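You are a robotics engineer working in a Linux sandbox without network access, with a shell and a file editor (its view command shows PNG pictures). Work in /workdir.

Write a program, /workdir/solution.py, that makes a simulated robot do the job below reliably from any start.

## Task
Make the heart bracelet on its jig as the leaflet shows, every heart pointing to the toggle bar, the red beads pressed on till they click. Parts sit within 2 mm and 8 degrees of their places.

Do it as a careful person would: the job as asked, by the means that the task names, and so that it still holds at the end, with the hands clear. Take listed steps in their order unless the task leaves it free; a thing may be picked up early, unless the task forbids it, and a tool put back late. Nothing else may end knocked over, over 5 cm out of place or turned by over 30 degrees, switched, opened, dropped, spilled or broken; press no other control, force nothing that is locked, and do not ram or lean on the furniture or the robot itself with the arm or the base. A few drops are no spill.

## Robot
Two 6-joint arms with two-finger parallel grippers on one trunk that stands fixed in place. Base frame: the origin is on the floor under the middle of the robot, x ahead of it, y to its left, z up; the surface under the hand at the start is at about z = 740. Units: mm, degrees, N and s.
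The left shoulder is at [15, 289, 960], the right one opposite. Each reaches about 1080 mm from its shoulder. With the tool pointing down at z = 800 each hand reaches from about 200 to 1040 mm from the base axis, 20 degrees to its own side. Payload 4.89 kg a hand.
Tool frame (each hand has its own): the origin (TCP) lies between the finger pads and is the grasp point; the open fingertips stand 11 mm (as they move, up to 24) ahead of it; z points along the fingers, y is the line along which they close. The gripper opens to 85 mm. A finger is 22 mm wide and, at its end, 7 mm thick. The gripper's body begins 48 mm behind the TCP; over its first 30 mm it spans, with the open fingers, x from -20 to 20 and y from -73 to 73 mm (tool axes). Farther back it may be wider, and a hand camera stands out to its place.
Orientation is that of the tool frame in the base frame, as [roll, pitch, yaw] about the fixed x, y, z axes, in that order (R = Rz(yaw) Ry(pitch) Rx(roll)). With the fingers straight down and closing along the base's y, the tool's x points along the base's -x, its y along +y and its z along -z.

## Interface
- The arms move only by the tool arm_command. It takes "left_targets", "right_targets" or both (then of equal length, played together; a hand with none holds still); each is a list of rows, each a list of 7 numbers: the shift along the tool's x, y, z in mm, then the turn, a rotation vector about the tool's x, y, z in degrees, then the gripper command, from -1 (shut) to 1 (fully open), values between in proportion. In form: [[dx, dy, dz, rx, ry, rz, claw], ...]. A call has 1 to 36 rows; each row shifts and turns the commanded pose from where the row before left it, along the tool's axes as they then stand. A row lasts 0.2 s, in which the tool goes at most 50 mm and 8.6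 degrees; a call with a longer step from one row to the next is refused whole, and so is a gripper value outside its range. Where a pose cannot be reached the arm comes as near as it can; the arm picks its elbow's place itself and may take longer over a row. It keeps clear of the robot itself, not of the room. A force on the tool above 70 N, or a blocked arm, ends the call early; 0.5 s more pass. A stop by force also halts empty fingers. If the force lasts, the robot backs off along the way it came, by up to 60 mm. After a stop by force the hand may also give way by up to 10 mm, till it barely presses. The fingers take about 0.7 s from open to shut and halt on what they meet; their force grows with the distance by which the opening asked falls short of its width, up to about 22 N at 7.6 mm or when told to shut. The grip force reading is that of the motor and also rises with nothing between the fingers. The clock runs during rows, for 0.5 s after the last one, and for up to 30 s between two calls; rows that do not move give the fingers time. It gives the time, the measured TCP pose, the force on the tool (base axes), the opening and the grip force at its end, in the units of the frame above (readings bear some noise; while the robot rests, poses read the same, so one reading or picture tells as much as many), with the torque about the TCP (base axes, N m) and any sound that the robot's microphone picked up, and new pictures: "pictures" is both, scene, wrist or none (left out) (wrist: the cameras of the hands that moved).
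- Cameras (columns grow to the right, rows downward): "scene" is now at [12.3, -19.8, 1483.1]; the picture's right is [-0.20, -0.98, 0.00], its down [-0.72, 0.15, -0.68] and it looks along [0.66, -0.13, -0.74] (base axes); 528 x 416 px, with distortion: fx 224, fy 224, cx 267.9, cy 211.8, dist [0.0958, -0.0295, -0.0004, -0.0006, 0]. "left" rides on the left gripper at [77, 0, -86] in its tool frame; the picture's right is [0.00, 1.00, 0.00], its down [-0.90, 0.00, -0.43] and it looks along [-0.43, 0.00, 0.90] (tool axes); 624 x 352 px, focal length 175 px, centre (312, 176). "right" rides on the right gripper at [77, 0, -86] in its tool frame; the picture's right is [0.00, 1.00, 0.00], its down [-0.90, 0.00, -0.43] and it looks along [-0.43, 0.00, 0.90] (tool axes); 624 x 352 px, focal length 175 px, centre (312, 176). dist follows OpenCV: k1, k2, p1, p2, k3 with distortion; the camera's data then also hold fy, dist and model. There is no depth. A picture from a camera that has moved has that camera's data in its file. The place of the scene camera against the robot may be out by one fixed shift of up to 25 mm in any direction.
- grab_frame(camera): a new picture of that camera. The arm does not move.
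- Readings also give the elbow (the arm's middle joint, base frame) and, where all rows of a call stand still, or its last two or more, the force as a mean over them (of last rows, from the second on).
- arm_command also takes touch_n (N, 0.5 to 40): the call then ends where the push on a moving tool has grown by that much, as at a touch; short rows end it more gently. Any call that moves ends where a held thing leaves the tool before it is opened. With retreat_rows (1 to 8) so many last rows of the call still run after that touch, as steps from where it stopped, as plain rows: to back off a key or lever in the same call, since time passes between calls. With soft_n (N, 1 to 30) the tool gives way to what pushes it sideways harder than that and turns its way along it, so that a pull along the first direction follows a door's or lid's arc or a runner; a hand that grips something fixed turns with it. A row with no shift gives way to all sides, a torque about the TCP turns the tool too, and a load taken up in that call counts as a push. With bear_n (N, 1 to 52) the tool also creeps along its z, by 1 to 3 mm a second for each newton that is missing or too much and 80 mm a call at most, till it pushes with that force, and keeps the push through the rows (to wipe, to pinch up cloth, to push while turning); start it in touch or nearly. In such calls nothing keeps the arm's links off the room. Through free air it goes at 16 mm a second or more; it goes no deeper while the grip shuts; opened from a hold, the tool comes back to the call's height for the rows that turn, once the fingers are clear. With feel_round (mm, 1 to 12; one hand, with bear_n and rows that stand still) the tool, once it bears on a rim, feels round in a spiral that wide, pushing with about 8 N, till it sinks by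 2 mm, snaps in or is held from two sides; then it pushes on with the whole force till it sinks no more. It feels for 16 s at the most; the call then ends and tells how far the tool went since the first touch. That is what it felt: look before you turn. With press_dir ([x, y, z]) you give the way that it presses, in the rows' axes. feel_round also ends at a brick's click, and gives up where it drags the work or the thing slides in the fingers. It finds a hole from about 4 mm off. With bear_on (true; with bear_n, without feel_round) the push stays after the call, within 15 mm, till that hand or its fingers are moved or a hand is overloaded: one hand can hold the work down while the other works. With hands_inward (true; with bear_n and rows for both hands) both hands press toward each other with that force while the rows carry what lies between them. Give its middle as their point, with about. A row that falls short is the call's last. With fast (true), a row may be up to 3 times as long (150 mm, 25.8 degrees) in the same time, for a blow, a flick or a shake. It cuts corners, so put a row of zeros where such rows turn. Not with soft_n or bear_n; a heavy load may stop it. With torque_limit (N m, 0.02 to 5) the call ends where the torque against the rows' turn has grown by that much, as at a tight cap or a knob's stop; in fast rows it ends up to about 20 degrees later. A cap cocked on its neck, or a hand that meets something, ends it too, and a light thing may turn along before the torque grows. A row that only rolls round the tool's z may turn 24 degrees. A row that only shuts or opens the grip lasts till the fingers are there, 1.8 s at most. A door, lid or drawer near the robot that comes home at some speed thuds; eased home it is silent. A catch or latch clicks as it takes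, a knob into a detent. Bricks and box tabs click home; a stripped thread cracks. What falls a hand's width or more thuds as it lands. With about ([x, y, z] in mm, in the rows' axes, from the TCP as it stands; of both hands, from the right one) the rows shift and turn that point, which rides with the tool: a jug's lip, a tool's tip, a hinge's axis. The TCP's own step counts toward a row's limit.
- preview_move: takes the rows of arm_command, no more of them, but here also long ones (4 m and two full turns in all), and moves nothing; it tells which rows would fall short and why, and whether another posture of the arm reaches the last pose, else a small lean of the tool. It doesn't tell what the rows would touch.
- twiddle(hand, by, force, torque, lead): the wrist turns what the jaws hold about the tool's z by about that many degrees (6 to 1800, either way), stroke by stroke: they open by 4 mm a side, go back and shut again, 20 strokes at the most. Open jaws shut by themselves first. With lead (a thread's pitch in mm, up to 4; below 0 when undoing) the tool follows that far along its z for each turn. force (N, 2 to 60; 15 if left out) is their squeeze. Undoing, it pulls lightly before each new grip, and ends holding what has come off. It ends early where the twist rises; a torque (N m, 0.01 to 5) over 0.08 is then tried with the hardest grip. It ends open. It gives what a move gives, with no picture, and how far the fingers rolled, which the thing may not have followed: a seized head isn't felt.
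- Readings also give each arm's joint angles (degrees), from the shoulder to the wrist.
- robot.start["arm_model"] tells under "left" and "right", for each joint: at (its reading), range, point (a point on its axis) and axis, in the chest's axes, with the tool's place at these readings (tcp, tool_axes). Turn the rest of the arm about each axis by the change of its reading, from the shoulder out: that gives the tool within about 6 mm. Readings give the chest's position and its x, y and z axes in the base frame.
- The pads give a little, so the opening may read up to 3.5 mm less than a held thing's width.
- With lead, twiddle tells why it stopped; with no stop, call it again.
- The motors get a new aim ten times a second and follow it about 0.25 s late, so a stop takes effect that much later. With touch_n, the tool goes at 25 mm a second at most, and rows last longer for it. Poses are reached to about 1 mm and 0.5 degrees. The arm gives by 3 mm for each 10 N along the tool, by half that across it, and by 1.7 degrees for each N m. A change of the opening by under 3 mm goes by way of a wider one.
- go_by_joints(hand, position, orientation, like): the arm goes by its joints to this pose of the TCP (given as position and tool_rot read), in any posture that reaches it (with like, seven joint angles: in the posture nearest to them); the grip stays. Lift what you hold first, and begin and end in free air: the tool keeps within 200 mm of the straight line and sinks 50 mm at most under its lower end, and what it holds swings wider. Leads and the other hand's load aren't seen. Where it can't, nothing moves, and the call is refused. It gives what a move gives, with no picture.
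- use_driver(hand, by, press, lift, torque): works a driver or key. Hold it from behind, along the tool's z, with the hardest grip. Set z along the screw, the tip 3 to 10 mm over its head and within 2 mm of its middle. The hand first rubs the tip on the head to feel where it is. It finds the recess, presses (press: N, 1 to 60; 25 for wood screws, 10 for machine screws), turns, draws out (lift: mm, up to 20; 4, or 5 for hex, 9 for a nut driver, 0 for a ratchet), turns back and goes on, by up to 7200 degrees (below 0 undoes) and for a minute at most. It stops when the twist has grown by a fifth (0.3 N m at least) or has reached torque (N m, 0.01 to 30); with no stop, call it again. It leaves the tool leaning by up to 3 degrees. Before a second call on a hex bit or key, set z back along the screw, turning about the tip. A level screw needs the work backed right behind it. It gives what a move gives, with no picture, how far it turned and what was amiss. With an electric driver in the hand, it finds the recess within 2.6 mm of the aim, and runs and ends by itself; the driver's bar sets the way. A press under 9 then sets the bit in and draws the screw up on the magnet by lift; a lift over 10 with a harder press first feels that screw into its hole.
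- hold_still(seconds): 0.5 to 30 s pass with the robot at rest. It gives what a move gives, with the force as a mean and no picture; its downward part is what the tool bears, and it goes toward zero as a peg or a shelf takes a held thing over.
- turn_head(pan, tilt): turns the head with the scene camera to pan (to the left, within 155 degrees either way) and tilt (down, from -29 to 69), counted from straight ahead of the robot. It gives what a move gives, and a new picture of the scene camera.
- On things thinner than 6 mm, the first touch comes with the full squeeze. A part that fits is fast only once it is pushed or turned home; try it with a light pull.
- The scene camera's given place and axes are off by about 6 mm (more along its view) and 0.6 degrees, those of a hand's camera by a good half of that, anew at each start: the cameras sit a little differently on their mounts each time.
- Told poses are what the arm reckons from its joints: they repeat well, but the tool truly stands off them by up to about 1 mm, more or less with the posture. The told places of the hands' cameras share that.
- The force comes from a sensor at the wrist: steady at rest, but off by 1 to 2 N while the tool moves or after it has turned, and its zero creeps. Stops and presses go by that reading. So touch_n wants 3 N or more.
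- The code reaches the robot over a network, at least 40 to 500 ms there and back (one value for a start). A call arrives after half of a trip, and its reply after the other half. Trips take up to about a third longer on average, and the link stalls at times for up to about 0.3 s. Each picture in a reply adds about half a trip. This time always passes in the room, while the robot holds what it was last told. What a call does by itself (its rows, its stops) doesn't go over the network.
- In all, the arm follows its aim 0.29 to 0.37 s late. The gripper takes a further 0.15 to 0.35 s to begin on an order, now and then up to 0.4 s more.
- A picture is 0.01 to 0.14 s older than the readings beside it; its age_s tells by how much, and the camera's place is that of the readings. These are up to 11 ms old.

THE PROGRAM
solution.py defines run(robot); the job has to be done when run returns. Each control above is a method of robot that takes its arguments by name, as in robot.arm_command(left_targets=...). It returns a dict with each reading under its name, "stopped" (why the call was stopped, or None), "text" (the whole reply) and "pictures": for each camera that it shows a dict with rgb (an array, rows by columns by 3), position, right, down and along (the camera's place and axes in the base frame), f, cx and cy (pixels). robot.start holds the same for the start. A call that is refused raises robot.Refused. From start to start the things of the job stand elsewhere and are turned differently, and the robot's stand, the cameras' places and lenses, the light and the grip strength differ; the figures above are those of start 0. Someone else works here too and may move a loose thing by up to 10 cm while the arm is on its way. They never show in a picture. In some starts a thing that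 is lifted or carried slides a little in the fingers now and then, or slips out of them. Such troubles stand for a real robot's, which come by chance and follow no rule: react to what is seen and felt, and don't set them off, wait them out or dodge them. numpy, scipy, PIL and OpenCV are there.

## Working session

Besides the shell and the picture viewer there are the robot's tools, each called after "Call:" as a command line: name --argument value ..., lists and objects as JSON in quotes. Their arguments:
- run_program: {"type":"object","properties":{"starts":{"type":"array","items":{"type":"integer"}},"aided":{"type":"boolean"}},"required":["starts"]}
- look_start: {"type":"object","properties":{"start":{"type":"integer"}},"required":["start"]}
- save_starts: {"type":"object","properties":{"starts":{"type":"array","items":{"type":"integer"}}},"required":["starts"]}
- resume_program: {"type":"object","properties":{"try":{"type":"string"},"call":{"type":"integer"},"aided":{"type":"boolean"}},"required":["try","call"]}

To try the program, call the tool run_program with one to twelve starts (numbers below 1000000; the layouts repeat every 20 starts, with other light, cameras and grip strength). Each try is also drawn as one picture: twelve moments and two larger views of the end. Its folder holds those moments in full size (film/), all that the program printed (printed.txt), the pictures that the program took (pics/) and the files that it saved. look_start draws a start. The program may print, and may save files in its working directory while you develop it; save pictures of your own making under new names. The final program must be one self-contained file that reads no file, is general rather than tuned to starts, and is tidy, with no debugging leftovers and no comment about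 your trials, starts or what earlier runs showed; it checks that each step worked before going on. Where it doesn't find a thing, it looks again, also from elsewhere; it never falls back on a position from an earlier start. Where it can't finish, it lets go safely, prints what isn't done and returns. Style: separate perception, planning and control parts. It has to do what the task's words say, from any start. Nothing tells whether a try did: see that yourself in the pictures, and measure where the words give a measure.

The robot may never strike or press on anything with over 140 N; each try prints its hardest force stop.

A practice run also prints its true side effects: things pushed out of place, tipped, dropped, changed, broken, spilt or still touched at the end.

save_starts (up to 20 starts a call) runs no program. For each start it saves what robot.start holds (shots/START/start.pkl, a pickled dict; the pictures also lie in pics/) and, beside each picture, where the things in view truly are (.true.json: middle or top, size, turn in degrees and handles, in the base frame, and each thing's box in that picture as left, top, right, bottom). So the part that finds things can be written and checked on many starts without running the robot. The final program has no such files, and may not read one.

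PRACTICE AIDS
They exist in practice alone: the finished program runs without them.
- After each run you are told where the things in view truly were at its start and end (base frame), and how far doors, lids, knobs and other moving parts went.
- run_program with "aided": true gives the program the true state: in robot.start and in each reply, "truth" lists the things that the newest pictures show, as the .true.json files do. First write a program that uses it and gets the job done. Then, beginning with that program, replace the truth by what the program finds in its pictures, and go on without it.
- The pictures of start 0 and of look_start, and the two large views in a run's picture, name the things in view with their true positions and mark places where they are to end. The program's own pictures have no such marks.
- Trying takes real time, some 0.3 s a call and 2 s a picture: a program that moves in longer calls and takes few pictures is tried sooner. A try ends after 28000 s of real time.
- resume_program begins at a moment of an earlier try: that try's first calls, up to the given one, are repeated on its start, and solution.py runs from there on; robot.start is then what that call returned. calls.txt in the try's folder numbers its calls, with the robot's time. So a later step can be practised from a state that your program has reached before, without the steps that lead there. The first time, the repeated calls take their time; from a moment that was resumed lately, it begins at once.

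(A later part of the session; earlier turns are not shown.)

```bash
cd /workdir; cat dev/v1.py
```

```text
import numpy as np, pickle, cv2
from scipy.spatial.transform import Rotation as Rot
from scipy.optimize import least_squares
from scipy.ndimage import map_coordinates, gaussian_filter1d
np.set_printoptions(precision=2, suppress=True, linewidth=200)
DOWN = np.array([[-1.,0,0],[0,1,0],[0,0,-1]])
def Rz(d): return Rot.from_euler('z', d, degrees=True).as_matrix()
def Ry(d): return Rot.from_euler('y', d, degrees=True).as_matrix()
def claw(mm): return float(np.clip(mm/85*2-1,-1,1))
UP=np.array([0,0,1.])
BASE={'left':np.array([60,420.]),'right':np.array([60,-420.])}
LOG=[]
class Cam:
    def __init__(s,p,corr=np.zeros(6)):
        A=np.stack([p['right'],p['down'],p['along']],1)
        U,_,Vt=np.linalg.svd(A);A=U@Vt
        s.pos=p['position']+A@corr[:3]; s.A=A@Rot.from_rotvec(corr[3:],degrees=True).as_matrix()
        s.f=p['f'];s.c=np.array([p['cx']-.5,p['cy']-.5]);s.rgb=p['rgb']
    def proj(s,X):
        d=(np.asarray(X,float)-s.pos)@s.A
        return s.c+s.f*d[...,:2]/d[...,2:]
    def rect(s,c,hx,hy,res):
        xs=c[0]-np.arange(-hx,hx+1e-6,res);ys=c[1]-np.arange(-hy,hy+1e-6,res)
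        G=np.stack([*np.meshgrid(xs,ys,indexing='ij'),np.full((len(xs),len(ys)),c[2])],-1)
        uv=s.proj(G).astype(np.float32)
        return cv2.remap(s.rgb,uv[...,0],uv[...,1],cv2.INTER_CUBIC),G
def find_disc(c,X,r=5.0,search=7):
    res=.25
    im,G=c.rect(X,search+r+3,search+r+3,res)
    g=im.astype(np.float32).mean(2)
    k=np.arange(-(r+2),r+2+1e-6,res);rr=np.hypot(*np.meshgrid(k,k))
    s=cv2.matchTemplate(g,(rr<r).astype(np.float32),cv2.TM_CCOEFF_NORMED);i,j=np.unravel_index(s.argmax(),s.shape)
    if s.max()<0.75: return None
    P=G[i+len(k)//2,j+len(k)//2].copy()
    gray=c.rgb.astype(np.float32).mean(2)
    a=np.arange(32)*2*np.pi/32;rs=np.arange(r-2,r+2,.1)
    for it in range(2):
        uv=c.proj(P+np.stack([np.cos(a),np.sin(a),0*a],-1)[:,None]*rs[None,:,None])
        if uv.min()<1 or uv[...,0].max()>622 or uv[...,1].max()>350: return None
        pr=map_coordinates(gray,[uv[...,1],uv[...,0]],order=3)
        d=-gaussian_filter1d(pr,2.5,axis=1,order=1,mode='nearest')
        w=np.clip(d-0.5*d.max(1,keepdims=True),0,None)
        e=(w*rs).sum(1)/(w.sum(1)+1e-9)
        B=np.stack([a*0+1,np.cos(a),np.sin(a),np.cos(2*a),np.sin(2*a)],1)
        q=np.linalg.lstsq(B,e,rcond=None)[0];P[:2]+=q[1:3]
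    return None if np.std(B@q-e)>0.2 else c.proj(P)
class Arm:
    def __init__(s, robot, hand):
        s.robot=robot; s.hand=hand; s.last=robot.start
        s.g=claw(robot.start[hand+'_opening']); s.cp=s.p; s.cR=s.R; s.rng=np.random.default_rng(0)
    @property
    def p(s): return np.array(s.last[s.hand+'_position'],float)
    @property
    def R(s): return Rot.from_euler('xyz',s.last[s.hand+'_tool_rot'],degrees=True).as_matrix()
    @property
    def F(s): return np.array(s.last.get(s.hand+'_mean force',s.last[s.hand+'_force']),float)
    def rows(s,p,R,step=45,rstep=8):
        rv=Rot.from_matrix(s.cR.T@R).as_rotvec(degrees=True)
        turn=23 if np.linalg.norm(rv[:2])<.2 and np.linalg.norm(p-s.cp)<.2 else rstep
        n=int(max(1,np.ceil(np.linalg.norm(p-s.cp)/step),np.ceil(np.linalg.norm(rv)/turn)))
        out=[]
        for i in range(n,0,-1):
            d=np.round(s.cR.T@(p-s.cp)/i,1);w=np.round(Rot.from_matrix(s.cR.T@R).as_rotvec(degrees=True)/i,1)
            out.append([*map(float,d),*map(float,w),s.g])
            s.cp=s.cp+s.cR@d;s.cR=s.cR@Rot.from_rotvec(w,degrees=True).as_matrix()
        return out
    def go(s,p=None,R=None,mm=None,step=45,look=None,wait=0,show=False,via=(),free=True,**kw):
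        p=s.cp if p is None else np.array(p,float); R=s.cR if R is None else R
        if mm is not None: s.g=claw(mm)
        p0=s.cp;rows=[];moved=np.zeros(3)
        for v,Q in [(v,s.cR) for v in via]+[(p,R)]:
            moved+=np.abs(v-s.cp);rows+=s.rows(np.array(v,float),Q,step)
        rows+=[[0,0,0,0,0,0,s.g]]*wait
        while rows:
            k=dict(kw)
            if look and len(rows)<=36: k['pictures']='wrist'
            s.last=s.robot.arm_command(**{s.hand+'_targets':rows[:36]},**k); rows=rows[36:]
            if s.last['stopped']:
                d=(p-p0)/(np.linalg.norm(p-p0)+1e-9);s.cp=p0+d*((s.p-p0)@d);show=True
                break
        else:
            if free and 'touch_n' not in kw: s.cp=s.cp+.25*(s.p-s.cp)*(moved>1.5)
        if look: LOG.append((look,s.last))
        if show: s.show(p)
        return s.last
    def by(s,d,**k): return s.go(s.cp+np.array(d,float),**k)
    def fine(s,p,n=8,tol=.2):
        p=np.array(p,float);log=[s.p-p]
        for i in range(n):
            e=(p-s.p)*[1,1,0];off=np.abs(e)>tol
            if not off.any() and abs(p[2]-s.p[2])<1: break
            q=np.where(off,p,s.cp);q[2]=p[2]
            s.go(q,via=[q-off*np.sign(e)*s.rng.uniform(1.6,2.6)]);log.append(s.p-p)
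        print('   fine',len(log),' '.join(f'({e[0]:.1f} {e[1]:.1f})' for e in log))
    def show(s,p):
        r=s.last;h=s.hand
        extra=[l[:90] for l in r['text'].split('\n') if not l.startswith(('time','left','right','chest','head'))]
        print(f"t={r['time']:.1f} {h[0]} aim={p} pos={r[h+'_position']} rot={r[h+'_tool_rot']} F={s.F} o={r[h+'_opening']} gf={r[h+'_grasp_force']} {extra or ''}")
def things(r,name): return [t for t in r.get('truth',[]) if name in t['name']]
def near(r,name,X):
    ts=things(r,name)
    return min(ts,key=lambda t:np.linalg.norm(np.array(t['centre'])-X)) if ts else None
def fmt(t,X): return 'none' if t is None else f"{t['name']} d={np.array(t['centre'])-X} yaw={t['yaw']} tilt={t['tilt']} z={t['foot_top_z']}"
def calibrate(A,J):
    V=[]
    for yaw,dx in [(0,60),(0,0),(90,0),(90,50),(-90,50),(-90,0)]:
        p=J+Rz(yaw)@[dx,0,0]+UP*822;v=p[:2]-BASE[A.hand];p[:2]=BASE[A.hand]+v*min(1,885/np.linalg.norm(v))
        V.append(A.go(p,Rz(yaw)@DOWN,look=f'cal_{A.hand}_{yaw}_{dx}',wait=1)['pictures'][A.hand])
    p=J+[0,64 if A.hand=='left' else -64,0]
    A.go(p+UP*809,DOWN,mm=0,wait=1);A.go(p+UP*798,step=1.2,touch_n=3);z=A.p[2]-23.7-1;A.by(UP*20)
    obs=[(n,k,find_disc(Cam(P),J+[0,80-32*k,778])) for n,P in enumerate(V) for k in range(6)]
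    obs=[o for o in obs if o[2] is not None]
    def resid(x):
        cams=[Cam(P,x[:6]) for P in V]
        return np.array([cams[n].proj(J+[x[6],x[7],z]+(80-32*k)*np.array([np.radians(x[8]),1,np.radians(x[9])]))-uv for n,k,uv in obs])
    s=least_squares(lambda x:np.r_[resid(x).ravel()/.15,x[:3]/3,x[3:6]/.35,x[9]/.1],np.zeros(10),loss='soft_l1')
    print('cal',A.hand,len(obs),s.x,'z',z-778,'rms',resid(s.x).std(0));LOG.append(('calib',(A.hand,s.x,z)))
    return np.array([s.x[6],s.x[7],z-778])
def run(robot):
    try: job(robot)
    finally: pickle.dump(LOG,open('log.pkl','wb'))
def job(robot):
    LOG.append(('start',robot.start))
    J=np.array(things(robot.start,'silver')[0]['centre'])-[25,165,762]
    L=Arm(robot,'left');R=Arm(robot,'right')
    park={'left':J+[-130,330,950],'right':J+[-130,-380,950]}
    R.go(park['right'])
    L.go(J+[0,120,920],look='survey_left');oL=calibrate(L,J);L.go(park['left'],mm=40)
    R.go(J+[0,-150,920],look='survey_right');oR=calibrate(R,J)
    def source(A,name,X,o,tag,mm):
        r=A.go(X*[1,1,0]+o+[25,0,820],DOWN,mm=mm,look=tag+'_src',wait=1);t=near(r,name,X)
        print(tag,fmt(t,X));return np.array(t['centre'])*[1,1,0]+o
    for k in range(6):
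        tag=f'stud{k}';S=source(R,'stud',J+[-55,-160-36*k,765],oR,tag,12)+[6,0,0];P=J+oR+[6,80-32*k,0]
        R.go(S+UP*788,via=[S+UP*805]);R.fine(S+UP*788,tol=.3,n=3)
        R.go(mm=0,wait=2,look=tag+'_grip',show=True);d=R.p-S-UP*788
        P=P+[d[0],0,d[2]]
        r=R.go(P+UP*812,via=[S+UP*820,P+UP*820],look=tag+'_hover',show=True);print('   held',fmt(near(r,'stud',R.p-oR),R.p-oR))
        R.fine(P+UP*812)
        R.by([0,0,-8],step=1.5,touch_n=3,show=True);print('   err',R.p-P-UP*806)
        R.go(mm=12,wait=2)
        r=R.by([0,0,18],look=tag+'_after');X=J+[0,80-32*k,783];print('   set',fmt(near(r,'stud',X),X))
    R.go(park['right'],mm=22)
    for tag,name,src,gx,dst,yaw,z,w in [('gold1','gold',[25,285],6.5,64,90,0,29),('silver','silver',[25,165],6.5,0,90,0,29),('gold2','gold',[-55,195],6.5,-64,90,0,29),
                                  ('cop1','copper',[25,225],6.5,32,90,2.2,29),('cop2','copper',[-55,255],6.5,-32,90,2.2,29),
                                  ('ring','ring',[-55,315],-4.1,80+9,-90,2.2,18),('bar','bar',[-53,135],-10.3,-80-6.9,90,2.2,24)]:
        S=source(L,name,J+[*src,762],oL,tag,w+9)+[gx,0,0];P=J+oL+[0,dst,0]+Rz(yaw)@[gx,0,0]
        L.go(S+UP*783,via=[S+UP*800])
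        L.go(mm=0,wait=2,look=tag+'_grip',show=True);d=L.p-S-UP*783
        P=P+Rz(yaw)@[d[0],0,d[2]]
        L.go(P+UP*822,Rz(yaw)@DOWN,via=[S+UP*822])
        r=L.go(P+UP*814,look=tag+'_hover',show=True);print('   held',fmt(near(r,name,L.p-oL),L.p-oL))
        L.fine(P+UP*814)
        L.go(L.cp*[1,1,0]+UP*(P[2]+801.5+z),step=2,touch_n=3,show=True);print('   err',L.p-P-UP*(801+z))
        L.go(mm=w+8,wait=2)
        r=L.by([0,0,22],look=tag+'_after');X=J+[0,dst,780+z];print('   set',fmt(near(r,name,X),X))
    L.go(J+[30,0,825],DOWN,look='links',mm=85)
    L.go(park['left'])
    for k in range(6):
        tag=f'bead{k}';S=source(R,'bead',J+[25,-160-36*k,766],oR,tag,22)+[3,0,0];P=J+oR+[3,80-32*k,0]
        R.go(S+UP*787.5,via=[S+UP*805])
        R.go(mm=0,wait=2,look=tag+'_grip',show=True);d=R.p-S-UP*787.5
        P=P+[d[0],0,d[2]]
        r=R.go(P+UP*818.5,via=[S+UP*825,P+UP*825],look=tag+'_hover',show=True);print('   held',fmt(near(r,'bead',R.p-oR),R.p-oR))
        R.fine(P+UP*818.5)
        R.by([0,0,-11],step=1.5,touch_n=3,show=True);print('   err',R.p-P-UP*809.5)
        for i in range(8):
            R.by([0,0,-2],wait=2,free=False,show=True)
            if 'click' in R.last['text']: break
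        R.go(R.cp*[1,1,0]+UP*R.p[2],free=False)
        R.go(mm=22,wait=2)
        r=R.by([0,0,18],look=tag+'_after');X=J+[0,80-32*k,788];print('   set',fmt(near(r,'bead',X),X))
    r=R.go(J+[30,0,835],mm=85,look='done')
    for t in r['truth']:
        if t['size'][0]<50: print('  ',fmt(t,J))
    R.go(park['right'])
```

```bash
cd /workdir; cat dev/lg.py dev/ds.py; cat dev/t9.py; ls runs; ls runs/011_start1 | head -20; grep -v '^ *fine' runs/011_start1/printed.txt | cut -c1-210 | head -90
```

```text
import pickle, numpy as np, cv2
def load(run):
    return pickle.load(open(f'/workdir/runs/{run}/log.pkl','rb'))
def pic(r):
    return next(iter(r['pictures'].values()))
def save(ims,out,cols=1):
    h=max(i.shape[0] for i in ims);w=max(i.shape[1] for i in ims)
    W=np.zeros((h*((len(ims)+cols-1)//cols),w*cols,3),np.uint8)
    for k,i in enumerate(ims):
        if i.ndim==2: i=np.dstack([i]*3)
        W[h*(k//cols):h*(k//cols)+i.shape[0],w*(k%cols):w*(k%cols)+i.shape[1]]=i
    cv2.imwrite('/workdir/pics/'+out,W[...,::-1])
def crop(im,u,v,w,h,s,rot=True):
    M=np.array([[1/s,0,u-w/2],[0,1/s,v-h/2]])
    o=cv2.warpAffine(im,M,(int(w*s),int(h*s)),flags=cv2.INTER_CUBIC|cv2.WARP_INVERSE_MAP)
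    return o[::-1,::-1].copy() if rot else o
def proj(p,X):
    d=np.asarray(X,float)-p['position'];z=d@p['along']
    return np.stack([p['cx']+p['f']*(d@p['right'])/z,p['cy']+p['f']*(d@p['down'])/z],-1)
from scipy.spatial.transform import Rotation as Rot
np.set_printoptions(precision=2, suppress=True, linewidth=200)
class Cam:
    def __init__(s,p,corr=np.zeros(6),shift=np.zeros(3)):
        A=np.stack([p['right'],p['down'],p['along']],1)
        U,_,Vt=np.linalg.svd(A);A=U@Vt
        s.pos=p['position']+A@corr[:3]+shift; s.A=A@Rot.from_rotvec(corr[3:],degrees=True).as_matrix()
        s.f=p['f'];s.c=np.array([p['cx']-.5,p['cy']-.5]);s.rgb=p['rgb']
    def proj(s,X):
        d=(np.asarray(X,float)-s.pos)@s.A
        return s.c+s.f*d[...,:2]/d[...,2:]
    def onz(s,uv,z):
        uv=np.asarray(uv,float)
        d=np.concatenate([(uv-s.c)/s.f,np.ones(uv.shape[:-1]+(1,))],-1)@s.A.T
        return s.pos+d*((z-s.pos[2])/d[...,2:])
    def rect(s,c,hx,hy,res):
        # rows: x decreasing, cols: y decreasing (as seen from the robot)
        xs=c[0]-np.arange(-hx,hx+1e-6,res);ys=c[1]-np.arange(-hy,hy+1e-6,res)
        G=np.stack([*np.meshgrid(xs,ys,indexing='ij'),np.full((len(xs),len(ys)),c[2])],-1)
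        uv=s.proj(G).astype(np.float32)
        return cv2.remap(s.rgb,uv[...,0],uv[...,1],cv2.INTER_CUBIC),G
JS={1:(640,70),3:(690,20),6:(640,-80),16:(690,-30),17:(690,-30),18:(690,-30),4:(640,-80),12:(690,-30)}
def cams011(s):
    L=load(f'011_start{s}');cal={r[0]:(r[1],r[2]) for t,r in L if t=='calib'};out={}
    for t,r in L:
        if t in('calib','start'): continue
        h=next(iter(r['pictures']));x,z=cal[h]
        out[t]=Cam(r['pictures'][h],x[:6],-np.array([x[6],x[7],z-778]));out[t].r=r;out[t].hand=h
    return out
import sys,pickle,time,json; sys.path.insert(0,'dev')
from sol import *
import lg
np.set_printoptions(precision=2, suppress=True, linewidth=200)
def tool(r,h): return Pose(r[h+'_position'],Rotation.from_euler('xyz',r[h+'_tool_rot'],degrees=True).as_matrix())
def data011(s):
    L=lg.load(f'011_start{s}');D={k:r for k,r in L if k!='calib'};z={r[0]:r[2]+1 for k,r in L if k=='calib'};cal={}
    for h in z:
        m=tool(D['start'],h).inverse()@told_pose(D['start']['pictures'][h])
        e,j=calibrate([View(lg.pic(r),tool(r,h)@m) for k,r in D.items() if k.startswith('cal_'+h)],Pose((*lg.JS[s],z[h])));cal[h]=(m@e,j)
    V={}
    for k,r in D.items():
        if k=='start': continue
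        h=next(iter(r['pictures']));v=View(r['pictures'][h],tool(r,h)@cal[h][0]);v.jig=cal[h][1];v.r=r;v.h=h
        v.tool=tool(r,h);v.opening=r[h+'_opening'];V[k]=v
    return V
SRC={'gold1':(HEART,25,285),'silver':(HEART,25,165),'gold2':(HEART,-55,195),'cop1':(HEART,25,225),'cop2':(HEART,-55,255),'ring':(RING,-55,315),'bar':(BAR,-53,135)}
from ds import *
st=pickle.load(open('shots/0/start.pkl','rb'))
for h in ['left','right']:
    r=Reach(st,h);print(r.shoulder,r.span,r.wrist,r.hand)
    for d in (880,890,900,910): print(d,[round(r.spare(Pose(r.shoulder*LEVEL+(d*.8,d*.6*(-1 if h=='left' else 1),790),tool_axes(0,l)))) for l in (0,8,15,-8)])
def show(P): return ' '.join(f"[{p.colour[:3]} {p.shape.name[-4:]} {p.pose.position[0]:.0f},{p.pose.position[1]:.0f},{p.pose.position[2]:.0f} {p.score:.2f}]" for p in P)
for s,tags in [(1,['survey_left','cop1_src','links']),(6,['survey_left','done']),(16,['survey_left','links']),(3,['survey_left','ring_src','done'])]:
    V=data011(s)
    for k in tags:
        v=V[k];t=time.time();v=View(v.picture,v.jig.inverse()@v.pose)
        P=spot_parts(v,v.pose.position+(30,60*(k=='survey_left'),0),(110,160),LEAFLET[:13] if k=='links' else [])
        print(s,k,'%.1fs'%(time.time()-t),show(P))
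        if k=='links': e=jig_error(v,LEAFLET[:13]);print(e.position,e.yaw)
002_start1
003_start1
004_start1
005_start1
006_start1
007_start1
008_start1
009_start1
010_start1
010_start12
010_start4
011_start1
011_start12
011_start16
011_start17
011_start18
011_start3
011_start4
011_start6
calls.txt
film
film.png
log.pkl
pics
printed.txt
solution.py
t=25.2 l aim=[640. 134. 798.] pos=[640.0, 133.8, 802.6] rot=[179.9, 0.1, -179.9] F=[0.2 0.2 1. ] o=0.0 gf=25.9 ['stopped in row 8 (left hand): the force on the tool changed by as much as was asked; the c']
cal left 33 [ 1.37  0.7  -4.57  0.09  0.17 -0.02  0.24  0.6  -0.24  0.04] z -0.10000000000002274 rms [0.12 0.15]
t=53.4 r aim=[640.   6. 798.] pos=[640.1, 6.2, 802.8] rot=[179.8, 0.1, 179.9] F=[ 0.1 -0.3  1. ] o=0.0 gf=25.4 ['stopped in row 8 (right hand): the force on the tool changed by as much as was asked; the ']
cal right 33 [-2.21 -1.49 -1.92 -0.07  0.1  -0.12  0.36 -0.14 -0.05 -0.04] z 0.09999999999990905 rms [0.07 0.17]
stud0 link stud d=[0. 0. 0.] yaw=-90.0 tilt=0 z=[759.0, 772.0]
t=61.9 r aim=[591.38 -90.08 788.06] pos=[591.6, -90.1, 787.9] rot=[179.9, 0.1, 179.9] F=[ 0.12 -0.6  -0.14] o=4.0 gf=27.7 
t=64.6 r aim=[646.6  149.86 811.9 ] pos=[646.5, 150.6, 811.6] rot=[179.8, 0.1, 179.9] F=[ 0.  -0.4  0.2] o=4.0 gf=27.5 
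   held link stud d=[ -6.14   0.26 -22.5 ] yaw=-90.0 tilt=1 z=[783.0, 796.0]
t=71.4 r aim=[646.56 149.87 803.9 ] pos=[646.7, 150.0, 805.7] rot=[179.8, 0.1, 179.9] F=[-0.1 -0.1  0.8] o=4.0 gf=28.5 ['stopped in row 6 (right hand): the force on the tool changed by as much as was asked; the
   err [ 0.1   0.14 -0.2 ]
   set link stud d=[0. 0. 0.] yaw=-90.0 tilt=0 z=[777.0, 790.0]
stud1 link stud d=[0. 0. 0.] yaw=-90.0 tilt=0 z=[759.0, 772.0]
t=82.4 r aim=[ 591.31 -126.17  788.08] pos=[591.1, -126.2, 787.9] rot=[179.8, 0.1, 179.9] F=[-0.51 -0.21  0.15] o=4.0 gf=27.9 
t=85.3 r aim=[646.1  117.86 811.9 ] pos=[645.9, 118.2, 812.4] rot=[179.8, 0.1, 179.9] F=[-0.4 -0.6  0.4] o=4.0 gf=28.0 
   held link stud d=[ -6.54   0.66 -22.3 ] yaw=-90.0 tilt=0 z=[783.0, 796.0]
t=89.3 r aim=[646.12 117.79 803.91] pos=[646.1, 117.7, 805.5] rot=[179.8, 0.1, 179.9] F=[ 0.1 -0.2  1. ] o=4.0 gf=28.0 ['stopped in row 6 (right hand): the force on the tool changed by as much as was asked; the
   err [ 0.   -0.16 -0.4 ]
   set link stud d=[0. 0. 0.] yaw=-90.0 tilt=0 z=[777.0, 790.0]
stud2 link stud d=[0. 0. 0.] yaw=-90.0 tilt=0 z=[759.0, 772.0]
t=100.1 r aim=[ 591.39 -162.18  788.08] pos=[591.6, -162.2, 788.1] rot=[179.9, 0.1, 179.9] F=[ 0.16 -0.28 -0.03] o=4.0 gf=27.6 
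t=102.8 r aim=[646.6   85.86 812.1 ] pos=[646.5, 86.1, 811.9] rot=[179.8, 0.1, 179.9] F=[ 0.6 -0.2  0. ] o=4.0 gf=28.2 
   held link stud d=[ -7.14   0.76 -22.8 ] yaw=-90.0 tilt=1 z=[782.0, 795.0]
t=106.7 r aim=[646.56  85.92 804.13] pos=[646.7, 85.8, 805.9] rot=[179.8, 0.1, 179.9] F=[ 0.3 -0.3  0.7] o=4.0 gf=28.1 ['stopped in row 6 (right hand): the force on the tool changed by as much as was asked; the
   err [ 0.1  -0.06 -0.2 ]
   set link stud d=[0. 0. 0.] yaw=-90.0 tilt=0 z=[777.0, 790.0]
stud3 link stud d=[0. 0. 0.] yaw=-90.0 tilt=0 z=[759.0, 772.0]
t=118.8 r aim=[ 591.45 -198.14  788.08] pos=[591.6, -198.3, 787.7] rot=[179.8, 0.1, 179.9] F=[-0.15 -0.3  -0.16] o=4.0 gf=27.6 
t=121.6 r aim=[646.6   53.86 811.7 ] pos=[646.5, 54.0, 811.7] rot=[179.8, 0.1, 179.9] F=[-0.3 -0.3  0.2] o=4.0 gf=27.8 
   held link stud d=[ -6.14   0.86 -22.6 ] yaw=-90.0 tilt=0 z=[783.0, 796.0]
t=123.8 r aim=[646.54  53.9  803.68] pos=[646.7, 53.7, 807.0] rot=[179.9, 0.1, 179.9] F=[-0.2 -0.3 -0.4] o=4.0 gf=27.7 ['stopped in row 6 (right hand): the force on the tool changed by as much as was asked; the
   err [ 0.1  -0.16  1.3 ]
   set link stud d=[0. 0. 0.] yaw=-90.0 tilt=0 z=[777.0, 790.0]
stud4 link stud d=[0. 0. 0.] yaw=-90.0 tilt=0 z=[759.0, 772.0]
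t=135.2 r aim=[ 591.4  -234.16  788.08] pos=[591.5, -234.1, 787.7] rot=[179.9, 0.1, 179.9] F=[ 0.21 -0.09 -0.01] o=4.0 gf=27.5 
t=138.0 r aim=[646.5   21.86 811.7 ] pos=[646.3, 21.5, 811.7] rot=[179.8, 0.2, 179.9] F=[ 0.4 -0.3  0. ] o=4.0 gf=27.7 
   held link stud d=[ -5.94   0.36 -22.6 ] yaw=-90.0 tilt=1 z=[783.0, 796.0]
t=142.9 r aim=[646.46  21.89 803.68] pos=[646.6, 22.0, 807.5] rot=[179.9, 0.1, 179.9] F=[ 0.  -0.6  0.2] o=4.0 gf=27.5 ['stopped in row 6 (right hand): the force on the tool changed by as much as was asked; the
   err [0.1  0.14 1.8 ]
   set link stud d=[0. 0. 0.] yaw=-90.0 tilt=0 z=[777.0, 790.0]
stud5 link stud d=[0. 0. 0.] yaw=-90.0 tilt=0 z=[759.0, 772.0]
t=156.7 r aim=[ 591.37 -270.02  788.13] pos=[591.3, -269.8, 787.7] rot=[179.9, 0.1, 179.9] F=[ 0.04 -0.42  0.2 ] o=4.0 gf=27.5 
t=159.4 r aim=[646.3  -10.14 811.7 ] pos=[646.5, -10.2, 811.7] rot=[179.9, 0.1, 179.9] F=[-0.2  0.   0.4] o=4.0 gf=27.8 
   held link stud d=[ -6.14   0.06 -22.6 ] yaw=-90.0 tilt=1 z=[783.0, 796.0]
t=166.1 r aim=[646.35 -10.14 803.72] pos=[646.3, -10.3, 805.4] rot=[179.9, 0.1, 179.9] F=[-0.1 -0.3  0.8] o=4.0 gf=27.6 ['stopped in row 6 (right hand): the force on the tool changed by as much as was asked; th
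   err [ 0.   -0.16 -0.3 ]
   set link stud d=[0. 0. 0.] yaw=-90.0 tilt=0 z=[777.0, 790.0]
gold1 gold heart link d=[0. 0. 0.] yaw=180.0 tilt=0 z=[761.0, 763.0]
t=178.3 l aim=[671.78 355.55 782.99] pos=[671.8, 355.5, 783.4] rot=[180.0, 0.1, -179.8] F=[0.17 0.35 0.43] o=28.8 gf=31.9 
t=183.5 l aim=[640.24 141.16 814.4 ] pos=[641.1, 141.5, 814.4] rot=[179.9, 0.2, -89.8] F=[ 4.2 -1.8  1.3] o=28.8 gf=32.0 
   held gold heart link d=[  0.14  -5.9  -21.5 ] yaw=-90.0 tilt=0 z=[792.0, 794.0]
t=194.2 l aim=[640.18 141.18 801.9 ] pos=[639.9, 141.1, 802.0] rot=[179.9, 0.2, -89.8] F=[-0.1  0.3 -0.1] o=28.8 gf=32.3 
   err [-0.34 -0.06  0.6 ]
   set gold heart link d=[0. 0. 0.] yaw=-90.0 tilt=0 z=[779.0, 781.0]
silver silver heart link d=[0. 0. 0.] yaw=180.0 tilt=0 z=[761.0, 763.0]
t=204.9 l aim=[671.58 235.65 783.05] pos=[671.1, 235.7, 783.5] rot=[179.9, 0.1, -179.9] F=[-3.77  1.75 -0.74] o=28.8 gf=31.7 
t=209.8 l aim=[640.24  76.46 814.5 ] pos=[640.1, 76.5, 814.6] rot=[179.9, 0.2, -90.0] F=[ 0.2 -0.1  0.2] o=28.8 gf=32.0 
   held silver heart link d=[  0.14  -5.9  -21.7 ] yaw=-90.0 tilt=0 z=[792.0, 794.0]
t=212.3 l aim=[640.21  76.42 802.  ] pos=[640.7, 76.5, 801.3] rot=[179.8, 0.2, -90.0] F=[-0.1  0.1 -0.2] o=28.8 gf=32.1 
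   err [ 0.46  0.04 -0.2 ]
   set silver heart link d=[1. 0. 0.] yaw=-90.0 tilt=0 z=[779.0, 781.0]
gold2 gold heart link d=[0. 0. 0.] yaw=180.0 tilt=0 z=[761.0, 763.0]
t=222.6 l aim=[591.68 265.63 782.89] pos=[591.4, 265.9, 782.8] rot=[179.9, 0.3, 179.9] F=[-3.9   1.96 -1.33] o=28.8 gf=32.5 
t=227.5 l aim=[640.24  12.76 813.8 ] pos=[640.8, 13.0, 814.1] rot=[-179.9, 0.1, -90.0] F=[-0.1  0.2 -0.7] o=28.8 gf=32.0 
   held gold heart link d=[  0.44  -6.4  -21.2 ] yaw=-90.0 tilt=0 z=[792.0, 794.0]
t=238.2 l aim=[640.25  12.76 801.3 ] pos=[640.3, 12.9, 801.2] rot=[-179.9, 0.1, -90.0] F=[0.3 0.  0.1] o=28.8 gf=31.2 
   err [0.06 0.14 0.4 ]
   set gold heart link d=[0. 0. 0.] yaw=-90.0 tilt=0 z=[779.0, 781.0]
cop1 copper heart link d=[0. 0. 0.] yaw=180.0 tilt=0 z=[761.0, 763.0]
t=249.0 l aim=[671.74 295.64 782.98] pos=[671.5, 296.3, 783.4] rot=[179.9, 0.2, -179.8] F=[-4.02  1.94 -0.76] o=28.8 gf=31.6 
t=253.9 l aim=[640.24 108.86 814.4 ] pos=[640.2, 109.2, 814.2] rot=[-180.0, 0.2, -90.2] F=[0.1 0.  0.3] o=28.8 gf=31.6 
   held copper heart link d=[  0.04  -6.6  -21.3 ] yaw=-90.0 tilt=0 z=[792.0, 794.0]
t=259.0 l aim=[640.21 108.92 804.1 ] pos=[640.5, 109.1, 804.5] rot=[-180.0, 0.2, -90.2] F=[-0.1 -0.2 -0.1] o=28.8 gf=31.9 
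   err [0.26 0.24 0.9 ]
   set copper heart link d=[ 0.   0.  -0.2] yaw=-90.0 tilt=0 z=[781.0, 783.0]
cop2 copper heart link d=[0. 0. 0.] yaw=180.0 tilt=0 z=[761.0, 763.0]
t=269.4 l aim=[591.62 325.57 782.97] pos=[591.2, 325.9, 783.1] rot=[180.0, 0.2, -180.0] F=[-3.72  1.47 -1.34] o=28.8 gf=31.4 
t=274.4 l aim=[640.24  44.56 814.1 ] pos=[641.0, 44.8, 814.4] rot=[-179.7, 0.2, -90.2] F=[ 0.2  0.  -0.3] o=28.8 gf=31.2 
   held copper heart link d=[  0.24  -6.2  -20.5 ] yaw=-90.0 tilt=0 z=[793.0, 795.0]
t=278.2 l aim=[640.31  44.6  803.8 ] pos=[640.4, 44.7, 803.5] rot=[-179.7, 0.2, -90.2] F=[-0.2  0.   0.3] o=28.8 gf=31.8 
   err [0.16 0.14 0.2 ]
   set copper heart link d=[ 1.   0.  -0.2] yaw=-90.0 tilt=0 z=[781.0, 783.0]
ring toggle ring d=[0. 0. 0.] yaw=180.0 tilt=0 z=[761.0, 763.0]
t=288.6 l aim=[581.1  385.6  783.11] pos=[580.8, 385.7, 782.9] rot=[179.8, 0.1, -179.8] F=[-3.75  1.76 -0.82] o=18.0 gf=31.8 
t=293.6 l aim=[640.24 164.04 813.9 ] pos=[640.5, 164.2, 813.7] rot=[180.0, 0.1, 90.0] F=[-7.9  3.7 -2.2] o=18.0 gf=31.5 
   held toggle ring d=[  0.74  -3.6  -20.8 ] yaw=89.0 tilt=1 z=[792.0, 794.0]
t=297.3 l aim=[640.2  164.01 803.6 ] pos=[640.1, 164.0, 803.2] rot=[180.0, 0.1, 90.0] F=[0.1 0.2 0. ] o=18.0 gf=31.7 
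   err [-0.14 -0.04  0.1 ]
   set toggle ring d=[ 0.   1.  -0.2] yaw=89.0 tilt=0 z=[781.0, 783.0]
bar toggle bar d=[0. 0. 0.] yaw=-180.0 tilt=0 z=[761.0, 763.0]
t=307.9 l aim=[576.89 205.56 782.96] pos=[576.9, 205.8, 782.9] rot=[-180.0, 0.3, -180.0] F=[ 4.02 -1.58  1.58] o=23.9 gf=31.7 
```

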